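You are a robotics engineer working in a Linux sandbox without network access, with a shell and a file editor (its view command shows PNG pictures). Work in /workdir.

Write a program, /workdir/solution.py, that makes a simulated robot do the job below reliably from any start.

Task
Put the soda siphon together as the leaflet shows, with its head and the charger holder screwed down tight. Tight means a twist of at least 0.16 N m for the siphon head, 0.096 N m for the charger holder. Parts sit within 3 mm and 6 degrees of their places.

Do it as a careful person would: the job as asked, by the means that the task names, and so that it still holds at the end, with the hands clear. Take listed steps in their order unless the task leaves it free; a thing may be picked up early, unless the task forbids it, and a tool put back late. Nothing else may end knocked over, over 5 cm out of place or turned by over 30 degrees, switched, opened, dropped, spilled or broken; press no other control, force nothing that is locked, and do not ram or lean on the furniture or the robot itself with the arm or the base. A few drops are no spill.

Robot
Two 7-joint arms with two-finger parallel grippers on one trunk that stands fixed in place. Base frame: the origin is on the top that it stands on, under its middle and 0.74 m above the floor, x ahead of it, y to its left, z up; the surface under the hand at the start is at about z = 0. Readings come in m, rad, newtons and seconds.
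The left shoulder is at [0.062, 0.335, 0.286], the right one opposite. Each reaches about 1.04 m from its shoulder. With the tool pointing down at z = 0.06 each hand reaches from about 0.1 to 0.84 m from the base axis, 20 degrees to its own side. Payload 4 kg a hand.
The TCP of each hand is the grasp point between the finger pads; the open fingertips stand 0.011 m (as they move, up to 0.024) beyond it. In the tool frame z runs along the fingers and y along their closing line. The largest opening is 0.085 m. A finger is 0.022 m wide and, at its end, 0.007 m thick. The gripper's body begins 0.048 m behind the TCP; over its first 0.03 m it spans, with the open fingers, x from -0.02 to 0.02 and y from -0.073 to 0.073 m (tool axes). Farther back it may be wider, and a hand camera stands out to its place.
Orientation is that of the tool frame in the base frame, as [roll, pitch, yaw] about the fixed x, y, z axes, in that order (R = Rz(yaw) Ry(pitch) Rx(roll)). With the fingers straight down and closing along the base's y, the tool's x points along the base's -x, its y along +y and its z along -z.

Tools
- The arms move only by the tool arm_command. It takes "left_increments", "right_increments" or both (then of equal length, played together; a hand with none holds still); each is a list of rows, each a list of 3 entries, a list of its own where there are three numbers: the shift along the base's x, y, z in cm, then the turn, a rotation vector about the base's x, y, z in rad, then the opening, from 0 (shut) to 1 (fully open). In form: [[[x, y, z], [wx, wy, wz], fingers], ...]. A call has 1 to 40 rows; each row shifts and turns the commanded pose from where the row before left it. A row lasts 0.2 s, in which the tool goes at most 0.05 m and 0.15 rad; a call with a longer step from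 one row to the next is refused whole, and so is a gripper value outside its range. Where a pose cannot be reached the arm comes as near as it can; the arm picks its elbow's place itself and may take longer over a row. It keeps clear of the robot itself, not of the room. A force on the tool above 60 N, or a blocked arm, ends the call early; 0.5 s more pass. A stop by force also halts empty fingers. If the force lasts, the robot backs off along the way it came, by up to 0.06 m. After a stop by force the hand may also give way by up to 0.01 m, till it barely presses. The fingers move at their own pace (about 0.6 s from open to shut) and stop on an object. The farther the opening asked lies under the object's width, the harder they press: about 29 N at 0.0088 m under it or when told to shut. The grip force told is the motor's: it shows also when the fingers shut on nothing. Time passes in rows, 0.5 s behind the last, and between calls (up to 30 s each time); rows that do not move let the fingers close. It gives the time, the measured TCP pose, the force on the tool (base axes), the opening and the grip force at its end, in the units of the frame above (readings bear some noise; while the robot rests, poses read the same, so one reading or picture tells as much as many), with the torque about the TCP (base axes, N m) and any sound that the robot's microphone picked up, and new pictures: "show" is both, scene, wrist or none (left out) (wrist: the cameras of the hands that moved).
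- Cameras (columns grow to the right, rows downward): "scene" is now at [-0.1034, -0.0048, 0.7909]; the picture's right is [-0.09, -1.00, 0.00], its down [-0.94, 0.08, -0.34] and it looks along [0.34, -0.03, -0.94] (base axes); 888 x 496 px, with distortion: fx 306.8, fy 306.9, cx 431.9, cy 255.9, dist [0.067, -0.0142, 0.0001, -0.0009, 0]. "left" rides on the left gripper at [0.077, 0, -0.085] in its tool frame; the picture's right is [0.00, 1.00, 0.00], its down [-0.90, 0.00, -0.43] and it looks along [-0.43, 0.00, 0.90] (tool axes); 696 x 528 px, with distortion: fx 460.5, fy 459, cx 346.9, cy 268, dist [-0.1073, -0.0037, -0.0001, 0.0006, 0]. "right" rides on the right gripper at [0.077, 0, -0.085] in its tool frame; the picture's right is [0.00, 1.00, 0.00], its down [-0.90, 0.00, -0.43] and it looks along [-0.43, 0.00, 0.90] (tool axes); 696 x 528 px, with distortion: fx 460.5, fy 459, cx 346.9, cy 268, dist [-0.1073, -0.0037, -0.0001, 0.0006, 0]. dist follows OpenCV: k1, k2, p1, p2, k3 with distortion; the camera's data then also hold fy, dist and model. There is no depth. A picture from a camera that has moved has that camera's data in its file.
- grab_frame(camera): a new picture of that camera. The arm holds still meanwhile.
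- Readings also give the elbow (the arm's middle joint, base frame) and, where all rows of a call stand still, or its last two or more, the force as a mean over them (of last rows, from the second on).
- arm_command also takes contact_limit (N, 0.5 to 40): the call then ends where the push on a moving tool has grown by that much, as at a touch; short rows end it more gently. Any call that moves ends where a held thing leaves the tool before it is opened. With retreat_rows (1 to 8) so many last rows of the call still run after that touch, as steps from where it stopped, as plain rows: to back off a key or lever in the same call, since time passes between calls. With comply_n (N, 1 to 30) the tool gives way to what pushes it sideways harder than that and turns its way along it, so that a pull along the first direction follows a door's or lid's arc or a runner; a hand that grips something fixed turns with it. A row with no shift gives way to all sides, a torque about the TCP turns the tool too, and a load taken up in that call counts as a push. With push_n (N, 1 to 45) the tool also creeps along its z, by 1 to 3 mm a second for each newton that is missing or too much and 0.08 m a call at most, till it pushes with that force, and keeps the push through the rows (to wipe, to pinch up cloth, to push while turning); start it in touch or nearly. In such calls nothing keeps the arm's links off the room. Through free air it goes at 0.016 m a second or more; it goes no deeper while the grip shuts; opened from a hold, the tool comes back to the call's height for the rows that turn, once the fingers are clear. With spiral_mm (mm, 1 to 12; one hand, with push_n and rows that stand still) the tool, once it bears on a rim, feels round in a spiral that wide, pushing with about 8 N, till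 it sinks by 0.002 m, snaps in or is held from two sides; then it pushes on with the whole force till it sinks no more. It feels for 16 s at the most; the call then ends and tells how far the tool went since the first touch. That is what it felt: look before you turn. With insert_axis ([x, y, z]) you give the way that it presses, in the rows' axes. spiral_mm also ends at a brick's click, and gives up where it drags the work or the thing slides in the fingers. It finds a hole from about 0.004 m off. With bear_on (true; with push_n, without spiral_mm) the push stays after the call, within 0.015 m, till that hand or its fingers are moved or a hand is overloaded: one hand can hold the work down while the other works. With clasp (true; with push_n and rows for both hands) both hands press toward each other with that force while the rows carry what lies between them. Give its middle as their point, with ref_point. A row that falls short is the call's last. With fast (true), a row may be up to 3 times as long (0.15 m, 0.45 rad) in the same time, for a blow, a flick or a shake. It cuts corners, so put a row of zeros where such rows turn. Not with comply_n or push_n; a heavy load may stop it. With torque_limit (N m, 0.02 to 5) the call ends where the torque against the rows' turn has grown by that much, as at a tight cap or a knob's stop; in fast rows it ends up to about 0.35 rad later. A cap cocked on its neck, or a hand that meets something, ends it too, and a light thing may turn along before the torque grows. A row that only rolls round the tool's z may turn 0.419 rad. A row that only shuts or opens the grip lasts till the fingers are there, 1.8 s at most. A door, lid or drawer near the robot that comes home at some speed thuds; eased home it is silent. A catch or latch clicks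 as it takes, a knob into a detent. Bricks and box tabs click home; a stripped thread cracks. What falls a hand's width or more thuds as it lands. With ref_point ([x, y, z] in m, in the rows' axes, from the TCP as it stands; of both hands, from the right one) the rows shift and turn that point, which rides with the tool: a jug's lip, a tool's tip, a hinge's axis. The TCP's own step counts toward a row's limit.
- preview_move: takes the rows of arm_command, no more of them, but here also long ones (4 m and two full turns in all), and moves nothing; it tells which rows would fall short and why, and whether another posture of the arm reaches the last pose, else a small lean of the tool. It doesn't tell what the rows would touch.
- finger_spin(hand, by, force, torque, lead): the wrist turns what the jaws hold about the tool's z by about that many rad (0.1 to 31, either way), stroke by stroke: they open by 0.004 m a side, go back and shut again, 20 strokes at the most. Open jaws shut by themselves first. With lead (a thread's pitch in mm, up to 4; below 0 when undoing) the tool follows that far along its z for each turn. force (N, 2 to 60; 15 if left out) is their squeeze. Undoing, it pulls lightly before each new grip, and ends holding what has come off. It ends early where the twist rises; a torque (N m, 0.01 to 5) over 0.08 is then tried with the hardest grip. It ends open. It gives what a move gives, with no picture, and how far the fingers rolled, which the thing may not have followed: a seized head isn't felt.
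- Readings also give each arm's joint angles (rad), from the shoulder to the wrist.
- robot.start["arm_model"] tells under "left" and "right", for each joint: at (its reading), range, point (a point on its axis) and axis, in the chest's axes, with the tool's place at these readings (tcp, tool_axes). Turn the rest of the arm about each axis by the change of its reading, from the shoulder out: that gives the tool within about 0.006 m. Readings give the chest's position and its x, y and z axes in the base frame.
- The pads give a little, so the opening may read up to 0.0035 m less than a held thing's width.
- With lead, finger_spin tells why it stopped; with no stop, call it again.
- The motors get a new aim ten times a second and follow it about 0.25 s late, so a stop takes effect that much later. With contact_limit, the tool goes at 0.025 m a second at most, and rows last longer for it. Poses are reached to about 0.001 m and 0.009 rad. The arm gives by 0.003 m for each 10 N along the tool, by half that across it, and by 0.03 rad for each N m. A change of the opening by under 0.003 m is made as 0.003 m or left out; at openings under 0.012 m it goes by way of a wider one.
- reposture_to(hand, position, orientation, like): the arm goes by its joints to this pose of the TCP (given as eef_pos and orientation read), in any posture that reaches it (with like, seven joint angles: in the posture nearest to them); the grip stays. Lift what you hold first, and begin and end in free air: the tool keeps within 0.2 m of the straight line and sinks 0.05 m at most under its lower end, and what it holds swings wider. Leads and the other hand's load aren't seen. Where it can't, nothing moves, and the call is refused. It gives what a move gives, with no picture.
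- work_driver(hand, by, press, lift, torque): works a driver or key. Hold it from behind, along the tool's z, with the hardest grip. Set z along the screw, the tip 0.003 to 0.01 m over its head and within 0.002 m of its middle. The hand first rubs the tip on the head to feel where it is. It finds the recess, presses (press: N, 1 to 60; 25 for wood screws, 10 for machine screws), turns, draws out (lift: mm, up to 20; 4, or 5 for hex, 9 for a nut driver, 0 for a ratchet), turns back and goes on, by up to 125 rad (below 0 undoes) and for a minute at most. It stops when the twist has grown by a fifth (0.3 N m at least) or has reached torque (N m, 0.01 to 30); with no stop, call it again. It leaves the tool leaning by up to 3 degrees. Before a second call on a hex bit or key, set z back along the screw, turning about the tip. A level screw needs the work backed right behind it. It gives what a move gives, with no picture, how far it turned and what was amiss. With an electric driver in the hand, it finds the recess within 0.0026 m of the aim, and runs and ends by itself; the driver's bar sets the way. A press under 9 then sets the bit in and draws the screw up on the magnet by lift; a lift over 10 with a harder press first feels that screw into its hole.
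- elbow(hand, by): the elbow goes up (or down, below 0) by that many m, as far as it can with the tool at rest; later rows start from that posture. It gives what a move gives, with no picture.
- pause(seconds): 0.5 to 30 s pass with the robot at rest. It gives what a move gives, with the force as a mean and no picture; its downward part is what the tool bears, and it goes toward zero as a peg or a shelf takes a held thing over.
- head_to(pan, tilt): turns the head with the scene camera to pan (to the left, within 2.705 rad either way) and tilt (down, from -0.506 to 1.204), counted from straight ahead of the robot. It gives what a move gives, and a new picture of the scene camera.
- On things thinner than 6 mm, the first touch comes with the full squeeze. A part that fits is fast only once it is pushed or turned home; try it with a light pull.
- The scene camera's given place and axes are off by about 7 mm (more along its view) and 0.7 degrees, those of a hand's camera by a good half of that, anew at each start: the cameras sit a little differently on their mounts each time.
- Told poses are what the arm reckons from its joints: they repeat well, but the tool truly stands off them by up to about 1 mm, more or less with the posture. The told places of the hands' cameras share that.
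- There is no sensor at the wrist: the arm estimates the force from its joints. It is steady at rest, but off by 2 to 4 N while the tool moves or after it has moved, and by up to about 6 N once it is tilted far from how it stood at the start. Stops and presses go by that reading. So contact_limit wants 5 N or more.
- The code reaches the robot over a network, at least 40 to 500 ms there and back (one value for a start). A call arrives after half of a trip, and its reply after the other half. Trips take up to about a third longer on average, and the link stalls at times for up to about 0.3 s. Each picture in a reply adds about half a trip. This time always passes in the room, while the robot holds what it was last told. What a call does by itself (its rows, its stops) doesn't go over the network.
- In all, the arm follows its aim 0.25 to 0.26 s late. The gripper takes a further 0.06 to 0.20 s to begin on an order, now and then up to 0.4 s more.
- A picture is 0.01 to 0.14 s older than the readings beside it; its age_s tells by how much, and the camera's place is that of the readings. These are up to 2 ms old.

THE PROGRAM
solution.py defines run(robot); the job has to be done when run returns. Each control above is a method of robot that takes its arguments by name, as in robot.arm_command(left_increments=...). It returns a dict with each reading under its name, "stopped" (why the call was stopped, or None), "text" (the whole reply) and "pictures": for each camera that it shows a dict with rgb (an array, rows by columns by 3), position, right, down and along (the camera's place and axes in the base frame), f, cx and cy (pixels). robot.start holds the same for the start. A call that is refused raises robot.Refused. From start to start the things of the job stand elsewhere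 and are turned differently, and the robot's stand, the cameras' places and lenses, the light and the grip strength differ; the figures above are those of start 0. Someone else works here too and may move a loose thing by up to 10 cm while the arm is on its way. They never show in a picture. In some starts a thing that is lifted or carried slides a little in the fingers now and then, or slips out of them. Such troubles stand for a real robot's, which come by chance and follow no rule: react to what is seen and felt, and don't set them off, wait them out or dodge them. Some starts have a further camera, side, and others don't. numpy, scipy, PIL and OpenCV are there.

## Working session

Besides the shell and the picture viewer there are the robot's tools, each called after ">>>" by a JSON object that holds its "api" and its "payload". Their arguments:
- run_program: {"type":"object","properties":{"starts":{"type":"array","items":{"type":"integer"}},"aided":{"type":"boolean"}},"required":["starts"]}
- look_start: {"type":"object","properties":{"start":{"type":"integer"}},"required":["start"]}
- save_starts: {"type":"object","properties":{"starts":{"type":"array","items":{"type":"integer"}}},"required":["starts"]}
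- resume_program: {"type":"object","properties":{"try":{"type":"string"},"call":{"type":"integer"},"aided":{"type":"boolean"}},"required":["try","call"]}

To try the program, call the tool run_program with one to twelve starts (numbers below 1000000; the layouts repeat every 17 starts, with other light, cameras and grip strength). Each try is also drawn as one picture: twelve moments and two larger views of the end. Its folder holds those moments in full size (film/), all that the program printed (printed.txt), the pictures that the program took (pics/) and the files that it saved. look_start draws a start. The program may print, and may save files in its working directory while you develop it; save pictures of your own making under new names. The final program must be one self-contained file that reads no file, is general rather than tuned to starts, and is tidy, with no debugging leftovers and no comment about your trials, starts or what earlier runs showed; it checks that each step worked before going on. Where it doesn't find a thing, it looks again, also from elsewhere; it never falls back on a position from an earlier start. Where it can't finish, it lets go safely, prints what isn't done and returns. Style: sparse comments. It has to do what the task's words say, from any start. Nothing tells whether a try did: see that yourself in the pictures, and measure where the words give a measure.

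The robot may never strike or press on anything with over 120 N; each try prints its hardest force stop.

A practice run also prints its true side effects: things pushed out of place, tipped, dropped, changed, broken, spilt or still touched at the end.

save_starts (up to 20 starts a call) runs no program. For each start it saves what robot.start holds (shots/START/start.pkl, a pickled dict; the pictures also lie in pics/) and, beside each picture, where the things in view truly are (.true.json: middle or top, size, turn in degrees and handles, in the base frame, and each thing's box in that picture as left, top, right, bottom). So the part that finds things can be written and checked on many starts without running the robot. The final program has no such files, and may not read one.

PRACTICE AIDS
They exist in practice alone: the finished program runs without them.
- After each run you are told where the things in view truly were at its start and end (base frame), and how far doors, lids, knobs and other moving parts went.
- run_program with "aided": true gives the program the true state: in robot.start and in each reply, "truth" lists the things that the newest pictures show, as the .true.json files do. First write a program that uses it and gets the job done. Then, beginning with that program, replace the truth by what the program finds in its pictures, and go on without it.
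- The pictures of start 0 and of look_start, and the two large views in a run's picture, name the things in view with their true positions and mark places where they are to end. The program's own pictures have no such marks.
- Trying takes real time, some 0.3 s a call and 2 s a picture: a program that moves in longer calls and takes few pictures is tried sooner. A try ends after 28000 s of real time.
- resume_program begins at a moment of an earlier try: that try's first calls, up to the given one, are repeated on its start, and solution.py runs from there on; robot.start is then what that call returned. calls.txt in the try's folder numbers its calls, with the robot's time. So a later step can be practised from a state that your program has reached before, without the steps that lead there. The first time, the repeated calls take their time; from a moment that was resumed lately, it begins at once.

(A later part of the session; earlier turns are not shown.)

View /workdir/runs/038_start224/film.png

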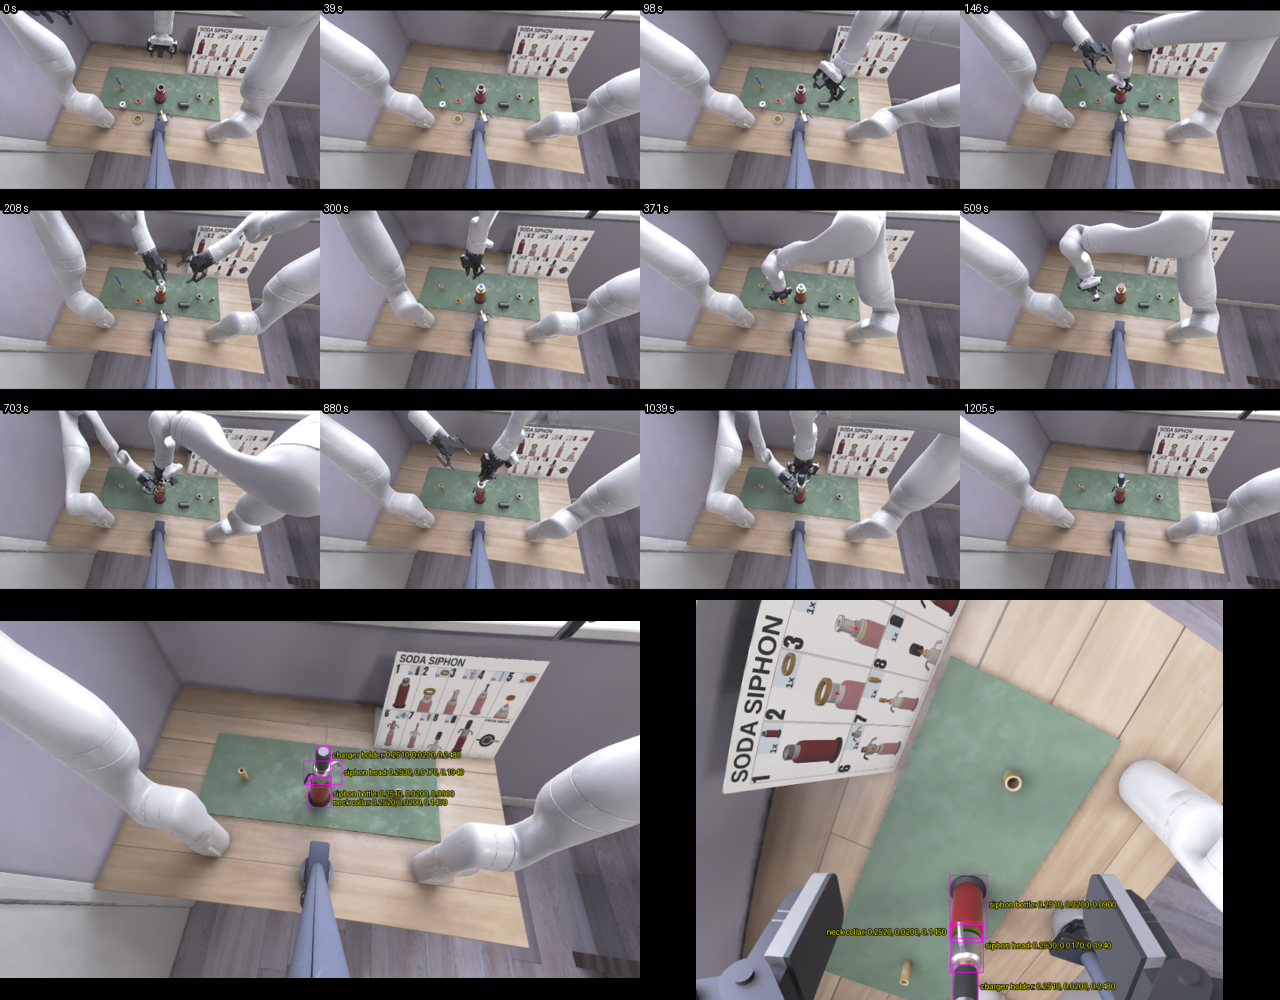

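```bash
cd /workdir; head -30 runs/038_start224/calls.txt; for s in 216 217 218 219 220 221 222 223 224 225 226 227; do echo -n "$s: "; awk '{printf "%s", substr($4,1,1)}' runs/038_start$s/calls.txt; echo; done
```

```text
1 0.3 s grab_frame
2 4.4 s reposture_to
3 8.0 s reposture_to
4 9.9 s arm_command
5 10.5 s grab_frame
6 12.4 s arm_command
7 13.0 s grab_frame
8 14.9 s arm_command
9 15.4 s grab_frame
10 17.5 s grab_frame
11 19.1 s reposture_to
12 21.7 s reposture_to
13 22.2 s grab_frame
14 24.0 s reposture_to
15 25.8 s reposture_to
16 26.5 s grab_frame
17 28.1 s reposture_to
18 32.4 s reposture_to
19 33.0 s grab_frame
20 38.8 s reposture_to
21 41.6 s reposture_to
22 43.7 s arm_command
23 44.3 s grab_frame
24 46.2 s arm_command
25 46.8 s grab_frame
26 48.7 s arm_command
27 49.2 s grab_frame
28 51.5 s grab_frame
29 53.1 s reposture_to
30 56.1 s reposture_to
216: grragagaggrrgrrgrrgrragagaggrrgrrgrrgrrgagaaaagaagaaaaaagrrgagaaaaarrragrrrgagaaaagarrrrgarggaggaggaaggaaggaaggrrrgagaaaagarrgarggaggaggaaggaaggaaggrrgagaaaagarrgaraggaggaggaggaggaaggaaggaaggrrrgagaaaagarrrgarggaggaggaaggaggaaggrrrgagaaaagarrrgarggaggaggaggaggaaggaaggrrrgagaaargagaagfgfgfgfgaagrgagaaaaaaaaaaaaaarragrragrrgagaaaagarrrgarggaggaggaaggaaggaaggrrrgagaaaagaagaaaaaagrrrgagaaaagarrrgarggaggaggaggaaggaaggrrgagaaargagaagfgfgfgfgfgfgaaaarragrragrr
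217: grragagaggrrgrrgrrgrragagaggrrgrrgrrgrrgagaaaagaagaaaaaagrrrgagaaaaarrrgrrrgagaaaagarrrgaraggaggaggaaggaaggaaggrrrgagaaaagarrgarggaggaggaaggaaggaaggrrgagaaaagarrgarggaggaggaaggaaggaaggrrrgagaaaagarrrgarggaggaggaaggaggaaggrrrgagaaaagarrrgaraggaggaggaggaaggaaggrrrgagaaargagaagfgfgfgfgfgaagrgagaaaaaaaaaaaaaaaaarrragrragrrrgagaaaagarrrgarggaggaggaaggaaggaaggrrrgagaaaagarrrgarggaggaggaggaaggaaggrrrrgagaaargagaagfgfgfgfgfgaaaarrrragrragrr
218: grragagaggrrgrrgrrgrragagaggrrgrrgrrgrrgagaaaagaagaaaaaagrrgagaaaagarrrgarggaggaggaaggaaggaaggrrrgagaaaagarrrgarggaggaggaaggaaggaaggrrgagaaaagrrrgarggaggaggaaggaaggaaggrrrgagaaaagarrrgarggaggaggaaggaggaaggrrgrrgagaaaagarrrgaraggaggaggaggaaggaaggrrrgagaaargagaagfgfgfgfgaagrgagaaaaaaaaaaaaaaaaarrrrragrragrrgagaaaagarrrgarggaggaggaaggaaggaaggrrrgagaaaagarrrgarggaggaggaggaaggaaggrrrgagaaargagaagfgfgfgfgfgfgaaaarrrragrragrr
219: grragagaggrrgrrgrrgrragagaggrrgrrgrrgrrrgagaaaagarrrgarggaggaggaaggaaggaaggrrrgagaaaagarrgarggaggaggaaggaaggaaggrrgagaaaagarrgaraggaggaggaggaggaaggaaggaaggrrrgagaaaagarrrgarggaggaggaaggaggaaggrrrrrgagaaaagarrrrrrgaraggaggaggaggaggaggaaggaaggrrrgagaaargagaagfgfgfgfgaagrgagaaaaaaaaaaarrragrragrrgagaaaagarrrgarggaggaggaaggaaggaaggrrrgagaaaagaagaaaaaagrrrrrgarrrrrgagaaaagarraarragrrgagaaaagarrrrgaraggaggaggaggaggaaggaaggrrgagaaargagaagfgfgfgfgfgfgaaaarragrragrr
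220: grragagaggrrgrrgrrgrragagaggrrgrrgrrgrrgagaaaagaagaaaaaagrrrgagaaaagarrrgarrggaggaggaaggaaggaaggrrrgagaaaagarrrgaraggaggaggaaggaaggaaggrrgagaaaagarrgaraggaggaggaaggaaggaaggrrrgagaaaagarrrgarggaggaggaaggaggaggaggaaggaggaaggrrrgagaaaagarrrgaraggaggaggaggaaggaaggrrrgagaaargagaagfgfgfgfgaagrgagaaaaaaaaaaaaaarrragrragrrgagaaaagarrrrgarggaggaggaaggaaggaaggrrrrgagaaaagarrrrgarggaggaggaggaaggaaggrrgagaaargagaagfgfgfgfgfgfgaaaarrrragrragrr
221: grragagaggrrgrrgrrgrragagaggrrgrrgrrgrrrgagaaaagarrrgarggaggaggaggaggaaggaaggaaggrrrrrgagaaaagarrrrrgaraggaggaggaaggaaggaaggrrgagaaaagarrgarggaggaggaggaaggaaggaaggrrrgagaaaagarrrgaraggaggaggaaggaggaaggrrrgagaaaagarrrgarggaggaggaggaaggaaggrrrgagaaargagaagfgfgfgfgfgaagrgagaaaaaaaaaaaaaaaaarrrragrragrrgagaaaagarrrgarggaggaggaaggaaggaaggrrrgagaaaagaagaaaaaagrrgagaaaagarrrgaraggaggaggaggaggaaggaaggrrgagaaargagaagfgfgfgfgfgfgaaaarrragrragr
222: grragagaggrrgrrgrrgrragagaggrrgrrgrrgrrrgagaaaagarrrgarggaggaggaaggaaggaaggrrrgagrragrrrgagaaaagarrrgarrrggaggaggaaggaaggaaggrrrgagaaaagrrrgaraggaggaggaggaaggaaggaaggrrrgagaaaagarrrgarggaggaggaggaggaaggaggaaggrrgagaaaagarrrgaraggaggaggaggaggaaggaaggrrgagaaargagaagfgfgfgfgfgaagrgagaaaaaaaaaaaaaaaaaaaarrrrragrragrrgagaaaagarrrgarggaggaggaggaaggaaggaaggrrrrgagaaaagarrrgarggaggaggaggaaggaaggrrgagaaargagaagfgfgfgfgfgfgaaaarrragrragrr
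223: grragagaggrrgrrgrrgrragagaggrrgrrgrrgrrgrrgrrgrrgrrgagaaaagaagaaaaaagrrrgagaaaagarrrgarraggaggaggaaggaaggaaggrrrgagaaaagarrrgarggaggaggaaggaaggaaggrrgagaaaagarrgarggaggaggaaggaaggaaggrrrgagaaaagarrrgaraggaggaggaggaaggaggaaggrrgagaaaagarrrgarggaggaggaggaaggaaggrrrgagaaargagaagfgfgfgfgfgaagrgagaaaaaaaaaaarrragrragrrgagaaaagarrrgarggaggaggaaggaaggaaggrrrgagaaaagaagaaaaaagrrrgagaaaagarrrgarggaggaggaggaggaggaaggaaggrrrgagaaargagaagfgfgfgfgfgfgaaaarrragrragrr
224: grragagaggrrgrrgrrgrragagaggrrgrrgrrgrrgagaaaagarrrgarggaggaggaaggaaggaaggrrgagaaaagarrrgaraggaggaggaaggaaggaaggrrgagaaaagarrgarggaggaggaaggaaggaaggrrrgagaaaaaarragrrgagaaargrgagaaaaaragrgagaaaagarrgarrrrrrrggaggaggaggaaggaggaaggrrrrrrrgagaaaagaagaaaaaagrrgagaaaagarrrgaraggaggaggaggaaggaaggrrrgagaaargagaagfgfgfgfgaagrgagaaaaaaaaaaarrragrragrgagaaaagarrrgarggaggaggaaggaaggaaggrrrrgagaaaagarrrgarggaggaggaggaaggaaggrrgagaaargagaagfgfgfgfgfgfgaaaarragrragrr
225: grragagaggrrgrrgrrgrragagaggrrgrrgrrgrrrgagaaaagarrrgarggaggaggaaggaaggaaggrrgagaaaagarrrgaraggaggaggaaggaaggaaggrrgagaaaagarrgaraggaggaggaggaaggaaggaaggrrrgagaaaagarrgarraggaggaggaggaaggaggaaggrrgagaaaagarrrgaraggaggaggaggaaggaaggrrrrgagaaargagaagfgfgfgfgfgaagrgagaaaaaaaaaaarrragrragrrgagaaaagarrrgarggaggaggaaggaaggaaggrrrgarrrgagaaaagarrrgaraggaggaggaggaaggaaggrrrgagaaargagaagfgfgfgfgfgfgaaaarragrragrr
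226: grragagaggrrgrrgrrgrragagaggrrgrrgrrgrrgagaaaagaaaarrgrrrgagaaaagarrrgarrrraggaggaggaggaaggaaggaaggrrrrrgagaaaagarrrgarrrrggaggaggaaggaaggaaggrrrrrgagaaaagarrgarrrrggaggaggaggaggaaggaaggaaggrrrrrrrgagrrgagaaaaarragrrgagaaaagarrrgarrggaggaggaaggaggaaggrrrgagaaaagarrrgarrggaggaggaggaaggaaggrrrrrgagaaargagaagfgfgfgfgaagrgagaaaaaaaaaaarrrrragrragrrgagaaaagaarragrrgagaaaagarrrgarggaggaggaaggaaggaaggrrgagaaaagarrrgarggaggaggaggaggaggaaggaaggrrgagaaargagaagfgfgfgfgfgaaaarrrrragrragrr
227: grragagaggrgrgrgrragagaggrrgrrgrrgrrrgagaaaagarrrgarggaggaggaaggaaggaaggrrrgagaaaagarrrgarggaggaggaaggaaggaaggrrgagaaaagarrrgarggaggaggaaggaaggaaggrrrgagaaaagarrrgarggaggaggaaggaggaaggrrrgagaaaagarrrgarggaggaggaggaggaaggaaggrrrgagaaargagaagfgfgfgfgaagrgagaaaaaaaaaaaaaaaaarrrragrragrrgagaaaagarrrgarggaggaggaggaggaaggaaggaaggrrrgagaaaagaagaaaaaagrrgagaaaagarrrgarggaggaggaggaaggaaggrrgagaaargagaagfgfgfgfgfgfgaaaarragrragrr
```

```bash
cd /workdir; sed -n 1,520p solution.py
```

```text
"""Puts the soda siphon together as its leaflet shows."""
import copy
import heapq
from collections import Counter, namedtuple
from contextlib import suppress
from itertools import product

import cv2
import numpy as np
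from scipy.optimize import linprog
from scipy.spatial.distance import cdist
from scipy.spatial.transform import Rotation

EAST, NORTH, UP = np.eye(3)
HANDS = ('left', 'right')
OTHER = {'left': 'right', 'right': 'left'}


def unit(v):
    v = np.asarray(v, float)
    return v / np.maximum(np.linalg.norm(v, axis=-1, keepdims=True), 1e-12)


def turn(vector):
    return Rotation.from_rotvec(vector).as_matrix()


def rotvec(matrix):
    return Rotation.from_matrix(matrix).as_rotvec()


def heading(angle):
    return np.array([np.cos(angle), np.sin(angle), 0.0])


def angle_between(a, b):
    return float(np.arccos(np.clip(unit(a) @ unit(b), -1, 1)))


def swing(a, b):
    """The shortest rotation that takes direction a to direction b."""
    normal = np.cross(unit(a), unit(b))
    if np.linalg.norm(normal) < 1e-9:
        normal = frame_about(a)[:, 0]
    return turn(unit(normal) * angle_between(a, b))


def frame_about(z, x=None):
    z = unit(z)
    if x is None:
        x = np.eye(3)[np.argmin(np.abs(z))]
    x = unit(x - z * (z @ x))
    return np.column_stack([x, np.cross(z, x), z])


class Pose:
    def __init__(self, p, R):
        self.p = np.array(p, float)
        self.R = np.array(R, float)

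    def __matmul__(self, other):
        return Pose(self.p + self.R @ other.p, self.R @ other.R)

    @property
    def axis(self):
        return self.R[:, 2]

    def inv(self):
        return Pose(-self.R.T @ self.p, self.R.T)

    def map(self, points):
        return np.asarray(points, float) @ self.R.T + self.p

    def unmap(self, points):
        return (np.asarray(points, float) - self.p) @ self.R

    def shifted(self, by):
        return Pose(self.p + by, self.R)

    def along(self, by):
        return Pose(self.p + by * self.axis, self.R)

    def rolled(self, by):
        return Pose(self.p, self.R @ turn(by * UP))

    def turned(self, R, about):
        return Pose(about + R @ (self.p - about), R @ self.R)

    def toward(self, other, share):
        return Pose(self.p + share * (other.p - self.p), turn(share * rotvec(other.R @ self.R.T)) @ self.R)

    def spun_like(self, other):
        """Turned about its own axis to agree with another pose."""
        return Pose(self.p, swing(other.axis, self.axis) @ other.R)


# ---------------------------------------------------------------- arm kinematics

def skew(a):
    return np.array([[0, -a[2], a[1]], [a[2], 0, -a[0]], [-a[1], a[0], 0]])


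def about_axis(axis, angles):
    k = skew(axis)
    return np.eye(3) + np.sin(angles)[:, None, None] * k + (1 - np.cos(angles))[:, None, None] * (k @ k)


class Arm:
    """Kinematics of one arm, for many postures at once."""
    SWIVELS = np.radians(np.arange(-80, 81, 20))

    def __init__(self, start, hand):
        model = start['arm_model'][hand]
        chest = Pose(start['chest position'], np.array(start['chest axes']).T)
        self.limit = np.array(model['range'])
        self.zero = np.array(model['at'])
        self.point = chest.map(model['point'])
        self.axis = unit(np.array(model['axis']) @ chest.R.T)
        self.tool = Pose(chest.map(model['tcp']), Rotation.from_euler('xyz', start[hand + '_orientation']).as_matrix())
        points, axes, p, R = self.forward(np.zeros((1, 7)))
        self.zero, self.point, self.axis, self.tool = np.zeros(7), points[0], axes[0], Pose(p[0], R[0])
        self.upper, self.lower, self.reach = np.diff(np.r_[self.point[[1, 3, 5], 2], self.tool.p[2]])

    def forward(self, q):
        n = len(q)
        R, t = np.tile(np.eye(3), (n, 1, 1)), np.zeros((n, 3))
        points, axes = np.empty((n, 7, 3)), np.empty((n, 7, 3))
        for j in range(7):
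            points[:, j] = R @ self.point[j] + t
            axes[:, j] = R @ self.axis[j]
            R = R @ about_axis(self.axis[j], q[:, j] - self.zero[j])
            t = points[:, j] - R @ self.point[j]
        return points, axes, R @ self.tool.p + t, R @ self.tool.R

    def pose(self, q):
        _, _, p, R = self.forward(np.array([q]))
        return Pose(p[0], R[0])

    def settle(self, q, goal, steps=3):
        """Least joint motion from postures q to the goal; also tells which of them got there."""
        for step in range(steps + 1):
            points, axes, p, R = self.forward(q)
            miss = np.hstack([goal.p - p, 0.3 * rotvec(goal.R @ R.transpose(0, 2, 1))])
            if step == steps:
                return q, np.linalg.norm(miss, axis=1) < 0.002
            J = np.concatenate([np.cross(axes, p[:, None] - points), 0.3 * axes], axis=2)
            gram = J.transpose(0, 2, 1) @ J + 2e-5 * np.eye(6)
            q = q + np.clip((J @ np.linalg.solve(gram, miss[..., None]))[..., 0], -0.4, 0.4)

    def slack(self, q):
        return np.minimum(q - self.limit[:, 0], self.limit[:, 1] - q).min(axis=-1)

    def postures(self, goal, slack=0.1):
        """Postures with the elbow up that reach the goal."""
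        shoulder = self.point[1]
        span = goal.p - self.reach * goal.axis - shoulder
        length = np.linalg.norm(span)
        foot = (length ** 2 + self.upper ** 2 - self.lower ** 2) / (2 * length)
        if abs(foot) > 0.995 * self.upper:
            return np.empty((0, 7))
        frame = frame_about(span, UP + [1e-3, 0, 0])
        out = np.cos(self.SWIVELS)[:, None] * frame[:, 0] + np.sin(self.SWIVELS)[:, None] * frame[:, 1]
        elbow = np.tile(foot * frame[:, 2] + np.sqrt(self.upper ** 2 - foot ** 2) * out, (4, 1))
        n = len(elbow)
        bends = (np.repeat([1, 1, -1, -1], n // 4), np.ones(n), np.repeat([1, -1, 1, -1], n // 4))
        q, R = np.zeros((n, 7)), np.tile(np.eye(3), (n, 1, 1))
        for j, link, bend in zip((0, 2, 4), (elbow, span - elbow, np.tile(goal.axis, (n, 1))), bends):
            local = np.einsum('nij,ni->nj', R, unit(link))
            lean = np.cross(self.axis[j + 1], UP)
            side = np.cross(self.axis[j], lean)
            q[:, j] = np.arctan2(bend * (local @ side), bend * (local @ lean))
            q[:, j + 1] = bend * np.arccos(np.clip(local[:, 2], -1, 1))
            R = R @ about_axis(self.axis[j], q[:, j]) @ about_axis(self.axis[j + 1], q[:, j + 1])
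        q[:, 6] = rotvec(R.transpose(0, 2, 1) @ goal.R @ self.tool.R.T) @ self.axis[6]
        q, reached = self.settle(q, goal)
        q = (q + np.pi) % (2 * np.pi) - np.pi
        return q[reached & (self.slack(q) > slack)]


# ---------------------------------------------------------------- shapes

ORIGIN = Pose(np.zeros(3), np.eye(3))


def box_distance(over):
    return np.linalg.norm(np.maximum(over, 0), axis=-1) + np.minimum(over.max(axis=-1), 0)


class Lathe:
    """A body of revolution. The profile runs up its outside in rows of radius, height (mm) and colour."""

    def __init__(self, profile, rims=True):
        self.rims = rims
        self.corner = np.array([row[:2] for row in profile], float) / 1000
        self.colour = [row[2] for row in profile]
        self.step = np.roll(self.corner, -1, axis=0) - self.corner
        self.normal = unit(self.step[:, ::-1] * [1, -1])
        self.solid = (self.corner[:, 0] > 0) | (self.step[:, 0] != 0)
        self.outer = np.flatnonzero(self.step[:, 1] > 0)
        self.middle = np.array([0, 0, (self.corner[:, 1].min() + self.corner[:, 1].max()) / 2])
        self.bound = np.linalg.norm(self.corner - self.middle[1:], axis=1).max()

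    def distance(self, points):
        r, z = np.hypot(points[:, 0], points[:, 1])[:, None], points[:, 2:]
        low, step = self.corner[self.outer], self.step[self.outer]
        radius = np.maximum(low[:, 0], low[:, 0] + step[:, 0])
        over = np.stack([r - radius, np.abs(z - low[:, 1] - step[:, 1] / 2) - step[:, 1] / 2], axis=-1)
        return box_distance(over).min(axis=1)

    def hides(self, eye, points):
        ray = eye - points
        corner, step = self.corner[self.solid], self.step[self.solid]
        rise = np.where(np.abs(step[:, 1]) < 2e-5, 2e-5, step[:, 1])
        slope = step[:, 0] / rise
        r0 = corner[:, 0] + slope * (points[:, 2:] - corner[:, 1])
        r1 = slope * ray[:, 2:]
        a = (ray[:, :2] ** 2).sum(axis=1)[:, None] - r1 ** 2
        b = (points[:, :2] * ray[:, :2]).sum(axis=1)[:, None] - r0 * r1
        root = b ** 2 - a * ((points[:, :2] ** 2).sum(axis=1)[:, None] - r0 ** 2)
        t = (-b + np.sqrt(np.abs(root)) * np.array([-1, 1])[:, None, None]) / np.where(a == 0, 1e-15, a)
        share = (points[:, 2:] + t * ray[:, 2:] - corner[:, 1]) / rise
        beyond = 0.0012 / np.linalg.norm(ray, axis=1)[:, None]
        return ((root > 0) & (t > beyond) & (t < 1) & (share >= 0) & (share <= 1)).any(axis=(0, 2))

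    def outline(self, eye, spacing):
        points, tangents = [np.empty((0, 3))], [np.empty((0, 3))]
        far, bearing = np.hypot(eye[0], eye[1]) + 1e-9, np.arctan2(eye[1], eye[0])
        for i, (r, z) in enumerate(self.corner):
            before, after = self.normal[i - 1], self.normal[i]
            if r > 0 and self.rims:
                angle = np.linspace(0, 2 * np.pi, max(8, int(2 * np.pi * r / spacing)), endpoint=False)
                view = np.stack([far * np.cos(angle - bearing) - r, np.full(len(angle), eye[2] - z)], axis=1)
                seen = np.stack([view @ before > 0, view @ after > 0])
                sharp = before @ after < 0.75 or self.colour[i] != self.colour[i - 1]
                angle = angle[seen.any(axis=0) if sharp else seen[0] != seen[1]]
                points.append(np.stack([r * np.cos(angle), r * np.sin(angle), np.full(len(angle), z)], axis=1))
                tangents.append(np.stack([-np.sin(angle), np.cos(angle), 0 * angle], axis=1))
            cosine = (r - after[1] * (eye[2] - z) / after[0]) / far if after[0] > 0.05 else 2
            if abs(cosine) < 1:
                n = max(1, round(np.linalg.norm(self.step[i]) / spacing))
                for angle in bearing + np.arccos(cosine) * np.array([-1, 1]):
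                    plane = np.array([heading(angle), UP])
                    points.append((self.corner[i] + np.outer((np.arange(n) + 0.5) / n, self.step[i])) @ plane)
                    tangents.append(np.tile(unit(self.step[i] @ plane), (n, 1)))
        return np.vstack(points), np.vstack(tangents)

    def surface(self, spacing):
        points, normals, colours = [], [], []
        for i in np.flatnonzero(self.solid):
            n = max(1, round(np.linalg.norm(self.step[i]) / spacing))
            for r, z in self.corner[i] + np.outer((np.arange(n) + 0.5) / n, self.step[i]):
                for angle in np.linspace(0, 2 * np.pi, max(4, int(2 * np.pi * r / spacing)), endpoint=False):
                    points.append(r * heading(angle) + z * UP)
                    normals.append(self.normal[i, 0] * heading(angle) + self.normal[i, 1] * UP)
                    colours.append(self.colour[i])
        return np.array(points), np.array(normals), np.array(colours)


class Squashed:
    """A lathe pressed narrower along its y."""

    def __init__(self, lathe, share):
        self.lathe, self.scale, self.middle, self.bound = lathe, np.array([1, share, 1]), lathe.middle, lathe.bound

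    def hides(self, eye, points):
        return self.lathe.hides(eye / self.scale, points / self.scale)

    def outline(self, eye, spacing):
        points, tangents = self.lathe.outline(eye / self.scale, spacing)
        return points * self.scale, unit(tangents * self.scale)


class Block:
    def __init__(self, low, high):
        low, high = np.array(low, float), np.array(high, float)
        self.middle, self.half = (low + high) / 2, np.abs(high - low) / 2
        self.bound = np.linalg.norm(self.half)

    def distance(self, points):
        return box_distance(np.abs(points - self.middle) - self.half)

    def hides(self, eye, points):
        ray = eye - points + 1e-12
        t = (self.middle - points + self.half * np.array([-1, 1])[:, None, None]) / ray
        enter, leave = t.min(axis=0).max(axis=1), t.max(axis=0).min(axis=1)
        return (enter < leave) & (leave < 1) & (leave * np.linalg.norm(ray, axis=1) > 0.0012)


class Balls:
    def __init__(self, balls):
        self.centres, self.radii = balls[:, :3], balls[:, 3]
        self.middle = self.centres.mean(axis=0)
        self.bound = (np.linalg.norm(self.centres - self.middle, axis=1) + self.radii).max()

    def distance(self, points):
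        return (cdist(points, self.centres) - self.radii).min(axis=1)


class Shape:
    """Lathes and blocks, each with its pose."""

    def __init__(self, *pieces):
        self.pieces = [piece if isinstance(piece, tuple) else (piece, ORIGIN) for piece in pieces]

    def at(self, pose):
        return Shape(*[(piece, pose @ place) for piece, place in self.pieces])

    def __add__(self, other):
        return Shape(*self.pieces, *other.pieces)

    def distance(self, points, limit=0.15):
        flat = points.reshape(-1, 3)
        best = np.full(len(flat), limit)
        for piece, place in self.pieces:
            near = ((flat - place.map(piece.middle)) ** 2).sum(axis=1) < (piece.bound + limit) ** 2
            if near.any():
                best[near] = np.minimum(best[near], piece.distance(place.unmap(flat[near])))
        return best.reshape(points.shape[:-1])

    def hides(self, eye, points):
        hidden = np.zeros(len(points), bool)
        ray = unit(points - eye)
        for piece, place in self.pieces:
            to = place.map(piece.middle) - eye
            near = ~hidden & (to @ to - (ray @ to) ** 2 < piece.bound ** 2)
            if near.any():
                hidden[near] = piece.hides(place.unmap(eye), place.unmap(points[near]))
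        return hidden

    def outline(self, eye, spacing):
        """Points on the edges and silhouettes that can be seen from the eye, and their directions."""
        found = [(piece.outline(place.unmap(eye), spacing), place) for piece, place in self.pieces]
        points = np.vstack([place.map(p) for (p, _), place in found])
        tangents = np.vstack([t @ place.R.T for (_, t), place in found])
        seen = ~self.hides(eye, points) & (np.abs((unit(points - eye) * tangents).sum(axis=1)) < 0.95)
        return points[seen], tangents[seen]

    def surface(self, spacing):
        found = [(piece.surface(spacing), place) for piece, place in self.pieces]
        return (np.vstack([place.map(s[0]) for s, place in found]), np.vstack([s[1] @ place.R.T for s, place in found]),
                np.concatenate([s[2] for s, _ in found]))


def rod(a, b, radius, colour='dark'):
    """A cylinder between two points; all in mm."""
    a, b = np.array(a, float), np.array(b, float)
    length = np.linalg.norm(b - a)
    profile = [(0, 0, colour), (radius, 0, colour), (radius, length, colour), (0, length, colour)]
    return Lathe(profile, rims=False), Pose(a / 1000, frame_about(b - a))


def bent_rod(radius, colour, *corners):
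    return [rod((a[0], 0, a[1]), (b[0], 0, b[1]), radius, colour) for a, b in zip(corners, corners[1:])]


def painted(colour, *corners):
    return [(r, z, colour) for r, z in corners]


class Kind:
    """A kind of part: its telling colour, its shape, and the band (from, to, in mm) by which it is held."""

    def __init__(self, name, colour, band, profile, extras=()):
        self.name, self.colour, self.band = name, colour, np.array(band) / 1000
        self.body = Lathe(profile)
        self.shape = Shape(self.body, *extras)
        self.radius, self.height = self.body.corner.max(axis=0)
        self.skin = self.shape.surface(0.004)
        self.hull = self.shape.surface(0.009)[0]
        rims = [r * heading(a) + z * UP for r, z in self.body.corner for a in np.arange(24) * np.pi / 12]
        self.hull = np.vstack([self.hull[self.shape.distance(self.hull) > -0.002], rims])
        self.ring = self.height < self.radius
        tips = np.radians(np.arange(80, 100, 0.5))
        tip = min(tips, key=lambda a: ((self.body.corner - self.body.middle[1:]) @ [np.sin(a), -np.cos(a)]).max())
        self.lying = [turn([tip, 0, 0]) @ turn(roll * UP) for roll in ((-0.36, np.pi + 0.36) if extras else (0,))]
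        self.rests = [turn(a * UP) for a in (np.radians(np.arange(0, 360, 20)) if extras else (0,))]
        self.rests += [turn(a * UP) @ R for a in np.radians(np.arange(0, 360, 12)) for R in self.lying if not self.ring or a < np.pi]
        if self.radius < self.height < 0.063:
            self.rests.append(turn([np.pi, 0, 0]))

    def width_at(self, height):
        outside = self.body.corner[self.body.outer]
        return 2 * outside[outside[:, 1] < height][-1, 0]


BOTTLE = Kind('bottle', 'red', (142, 162),
              painted('dark', (0, 0), (38, 0), (38, 4.7)) + painted('red', (30, 12), (29.9, 122), (27, 130))
              + painted('steel', (19.35, 130), (19.35, 162), (15, 162), (15, 10), (0, 10)))
COLLAR = Kind('collar', 'brass', (0, 11), painted('brass', (20.2, 0), (27, 0), (27, 11), (20.2, 11)))
SLEEVE = Kind('sleeve', 'white', (42, 50),
              painted('white', (5.85, 0), (12.3, 0), (14.4, 3.9), (14.4, 42), (18.6, 42), (18.6, 50), (5.85, 50)))
TUBE = Kind('tube', 'blue', (154, 164), painted('blue', (0, 0), (4, 0), (5.1, 3), (5.1, 154), (9, 154), (9, 162), (7.9, 164), (0, 164)))
SEAL = Kind('seal', 'orange', (0, 10), painted('orange', (9.85, 0), (18.1, 0), (18.1, 10), (9.85, 10)))
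HEAD = Kind('head', 'brass', (54, 78),
            painted('steel', (20.7, 0), (26.1, 0), (26.1, 45.5), (20.9, 50.4))
            + painted('brass', (13.4, 50.4), (13.4, 78), (9.5, 78), (9.5, 52), (0, 52)) + painted('steel', (0, 42), (20.7, 42)),
            bent_rod(4.6, 'steel', (24, 41.3), (42.5, 41.3), (49.5, 37.6), (59.3, 16))
            + bent_rod(3.9, 'dark', (-23, 43.3), (-37, 43.3), (-42.2, 39.4), (-54.2, 8.6)))
CHARGER = Kind('charger', 'brass', (40, 58),
               painted('brass', (0, 0), (4.35, 0), (4.35, 8.4), (8.85, 19.7), (8.85, 56.5), (8, 60.1), (4.6, 64), (0, 65)))
HOLDER = Kind('holder', 'dark', (33, 57), painted('dark', (14.4, 0), (17.6, 0), (17.6, 57.1), (12.8, 62), (0, 62), (0, 58), (14.4, 58)))
KINDS = (BOTTLE, COLLAR, SLEEVE, TUBE, SEAL, HEAD, CHARGER, HOLDER)
# The room that the spout and the lever need as the head turns on the bottle.
SWEEP = Shape(Lathe(painted('dark', (0, 150), (59, 150), (65, 158), (65, 205), (0, 205))))

SPAN = 0.085
MOUNT = Pose([0.07685, 0, -0.08455], np.array([[0, 1, 0], [-0.9025, 0, -0.4307], [-0.4307, 0, 0.9025]]).T)


def fingertip(opening):
    """How far the fingertips stand beyond the TCP."""
    return np.sqrt(0.0571 ** 2 - (opening / 2 - 0.0059) ** 2) - 0.0329


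def hand_balls(opening):
    """The hand as balls (x, y, z, radius) in the tool frame."""
    y, tip = opening / 2, fingertip(opening)
    finger = [(x, y + out, tip - back, 0) for x in (-0.011, 0, 0.011) for out in (0, 0.007) for back in (0, 0.01, 0.022)]
    finger += [(0, y + 0.008, tip - 0.025, 0.008), (0, y + 0.012, tip - 0.044, 0.012), (0, 0.036 + y / 2, -0.048, 0.016),
               (0, 0.054, -0.072, 0.02), (0, 0.022, -0.066, 0.021), (0.066, 0.028, -0.163, 0.025)]
    body = [(0, 0, -0.068, 0.021), (0, 0, -0.105, 0.04), (0, 0, -0.14, 0.042), (0, 0, -0.18, 0.043),
            (0.083, 0, -0.098, 0.023), (0.055, 0, -0.112, 0.014), (0.066, 0, -0.163, 0.025), (-0.043, 0, -0.1, 0.024)]
    finger = np.array(finger)
    return np.vstack([finger, finger * [1, -1, 1, 1], body])


HAND_BULK = hand_balls(SPAN)[hand_balls(SPAN)[:, 3] > 0.015]
TABLE = Block((-2, -2, -0.2), (2, 2, 0))
POST = Shape(rod((0, 0, 0), (0, 0, 55), 50), rod((0, 0, 100), (-175, 0, 790), 20),
             Block((-0.09, -0.034, 0.085), (0.08, 0.03, 0.104)), Block((-0.04, -0.035, 0), (0.04, 0.035, 0.09)),
             Block((-0.19, -0.05, 0.75), (-0.08, 0.05, 0.85)))
BOARD = Block((-0.16, -0.4, -0.05), (0.16, 0.4, 0.009))
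BOARD_TOP = 0.009
# The two wooden stands, the walls with the window sill, and the corner where the leaflet is, in the work board's frame.
STAND_OF = {TUBE: rod((-20, 260, 0), (-20, 260, 69), 11), CHARGER: rod((-20, -260, 0), (-20, -260, 40), 14.5)}
STANDS = Shape(*STAND_OF.values())
WALLS = Shape(Block((0.388, -2, 0), (1, 2, 2)), Block((-2, 0.61, 0), (2, 1, 2)), Block((0.3, -2, 0.25), (1, 2, 2)))
CORNER = Shape(Block((0.165, -0.63, 0), (0.4, -0.04, 0.275)))
# The leaflet leans back from the middle of its lower edge.
LEAN = Pose([0, 0, 0.005], turn(0.504 * NORTH))
LEAFLET = Shape((Block((-0.002, -0.212, -0.005), (0.2, 0.212, 0.3)), LEAN))
LEAFLET_CORNERS = LEAN.map([(0, 0.21, 0), (0, 0.21, 0.297), (0, -0.21, 0.297), (0, -0.21, 0)])


# ---------------------------------------------------------------- motion

Plan = namedtuple('Plan', 'cost hand way grasp posture', defaults=(None, None))


class Setback(Exception):
    """A step did not work; it can be tried again after a new look."""


class Blocked(Setback):
    """An arm has no way to its goal."""


class Lost(Setback):
    """A search of the whole table has not found a part."""


def link_balls(points):
    """Balls along the links of many postures: upper arm first, then forearm and wrist."""
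    runs = [(1, 3, 8, 0.055), (3, 5, 6, 0.05), (5, 6, 3, 0.048)]
    centres = [points[:, a] + (points[:, b] - points[:, a]) * i / n for a, b, n, _ in runs for i in range(n)]
    radii = np.concatenate([np.full(n, r) for _, _, n, r in runs])
    radii[[0, 8, 14]] = 0.07, 0.068, 0.058
    return np.stack(centres, axis=1), radii


class Body:
    """Moves the two arms clear of the things in the room."""
    PARK = np.array([0, 0.1, 0, 1.1, 0, 1.9])

    def __init__(self, robot):
        self.robot = robot
        self.reading = dict(robot.start)
        self.arm = {hand: Arm(robot.start, hand) for hand in HANDS}
        self.aim = {hand: self.pose(hand) for hand in HANDS}
        self.asked = {hand: SPAN for hand in HANDS}
        self.load = {hand: np.empty((0, 3)) for hand in HANDS}
        self.trail = {hand: [] for hand in HANDS}
        bases = [rod(np.r_[arm.point[0, :2], 0] * 1000, np.r_[arm.point[0, :2], 0.25] * 1000, 48) for arm in self.arm.values()]
        self.frame = POST + Shape(*bases)
        self.random = np.random.default_rng(0)

    def pose(self, hand):
        return Pose(self.reading[hand + '_eef_pos'], Rotation.from_euler('xyz', self.reading[hand + '_orientation']).as_matrix())

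    def joints(self, hand):
        return np.array(self.reading[hand + '_joint angles'])

    def opening(self, hand):
        return self.reading[hand + '_opening']

    def force(self, hand):
        return np.array(self.reading[hand + '_contact_force'])

    def call(self, name, **arguments):
        reply = getattr(self.robot, name)(**arguments)
        self.reading.update(reply)
        return reply

    def balls(self, hand, opening=None):
        load = self.load[hand]
        return np.vstack([hand_balls(self.opening(hand) if opening is None else opening), np.c_[load, np.full(len(load), 0.001)]])

    def parked(self, hand):
        return np.r_[self.PARK, self.joints(hand)[6]]

    def standing(self, hand, q):
        """The balls that an arm fills in a posture."""
        centres, radii = link_balls(self.arm[hand].forward(q[None])[0])
        balls = self.balls(hand)
        return np.vstack([np.c_[centres[0], radii], np.c_[self.arm[hand].pose(q).map(balls[:, :3]), balls[:, 3]]])

    def taken(self, hand, q, poses):
        """The room that an arm takes up on its way from a posture through some poses."""
        postures = [q]
        for pose in poses:
```

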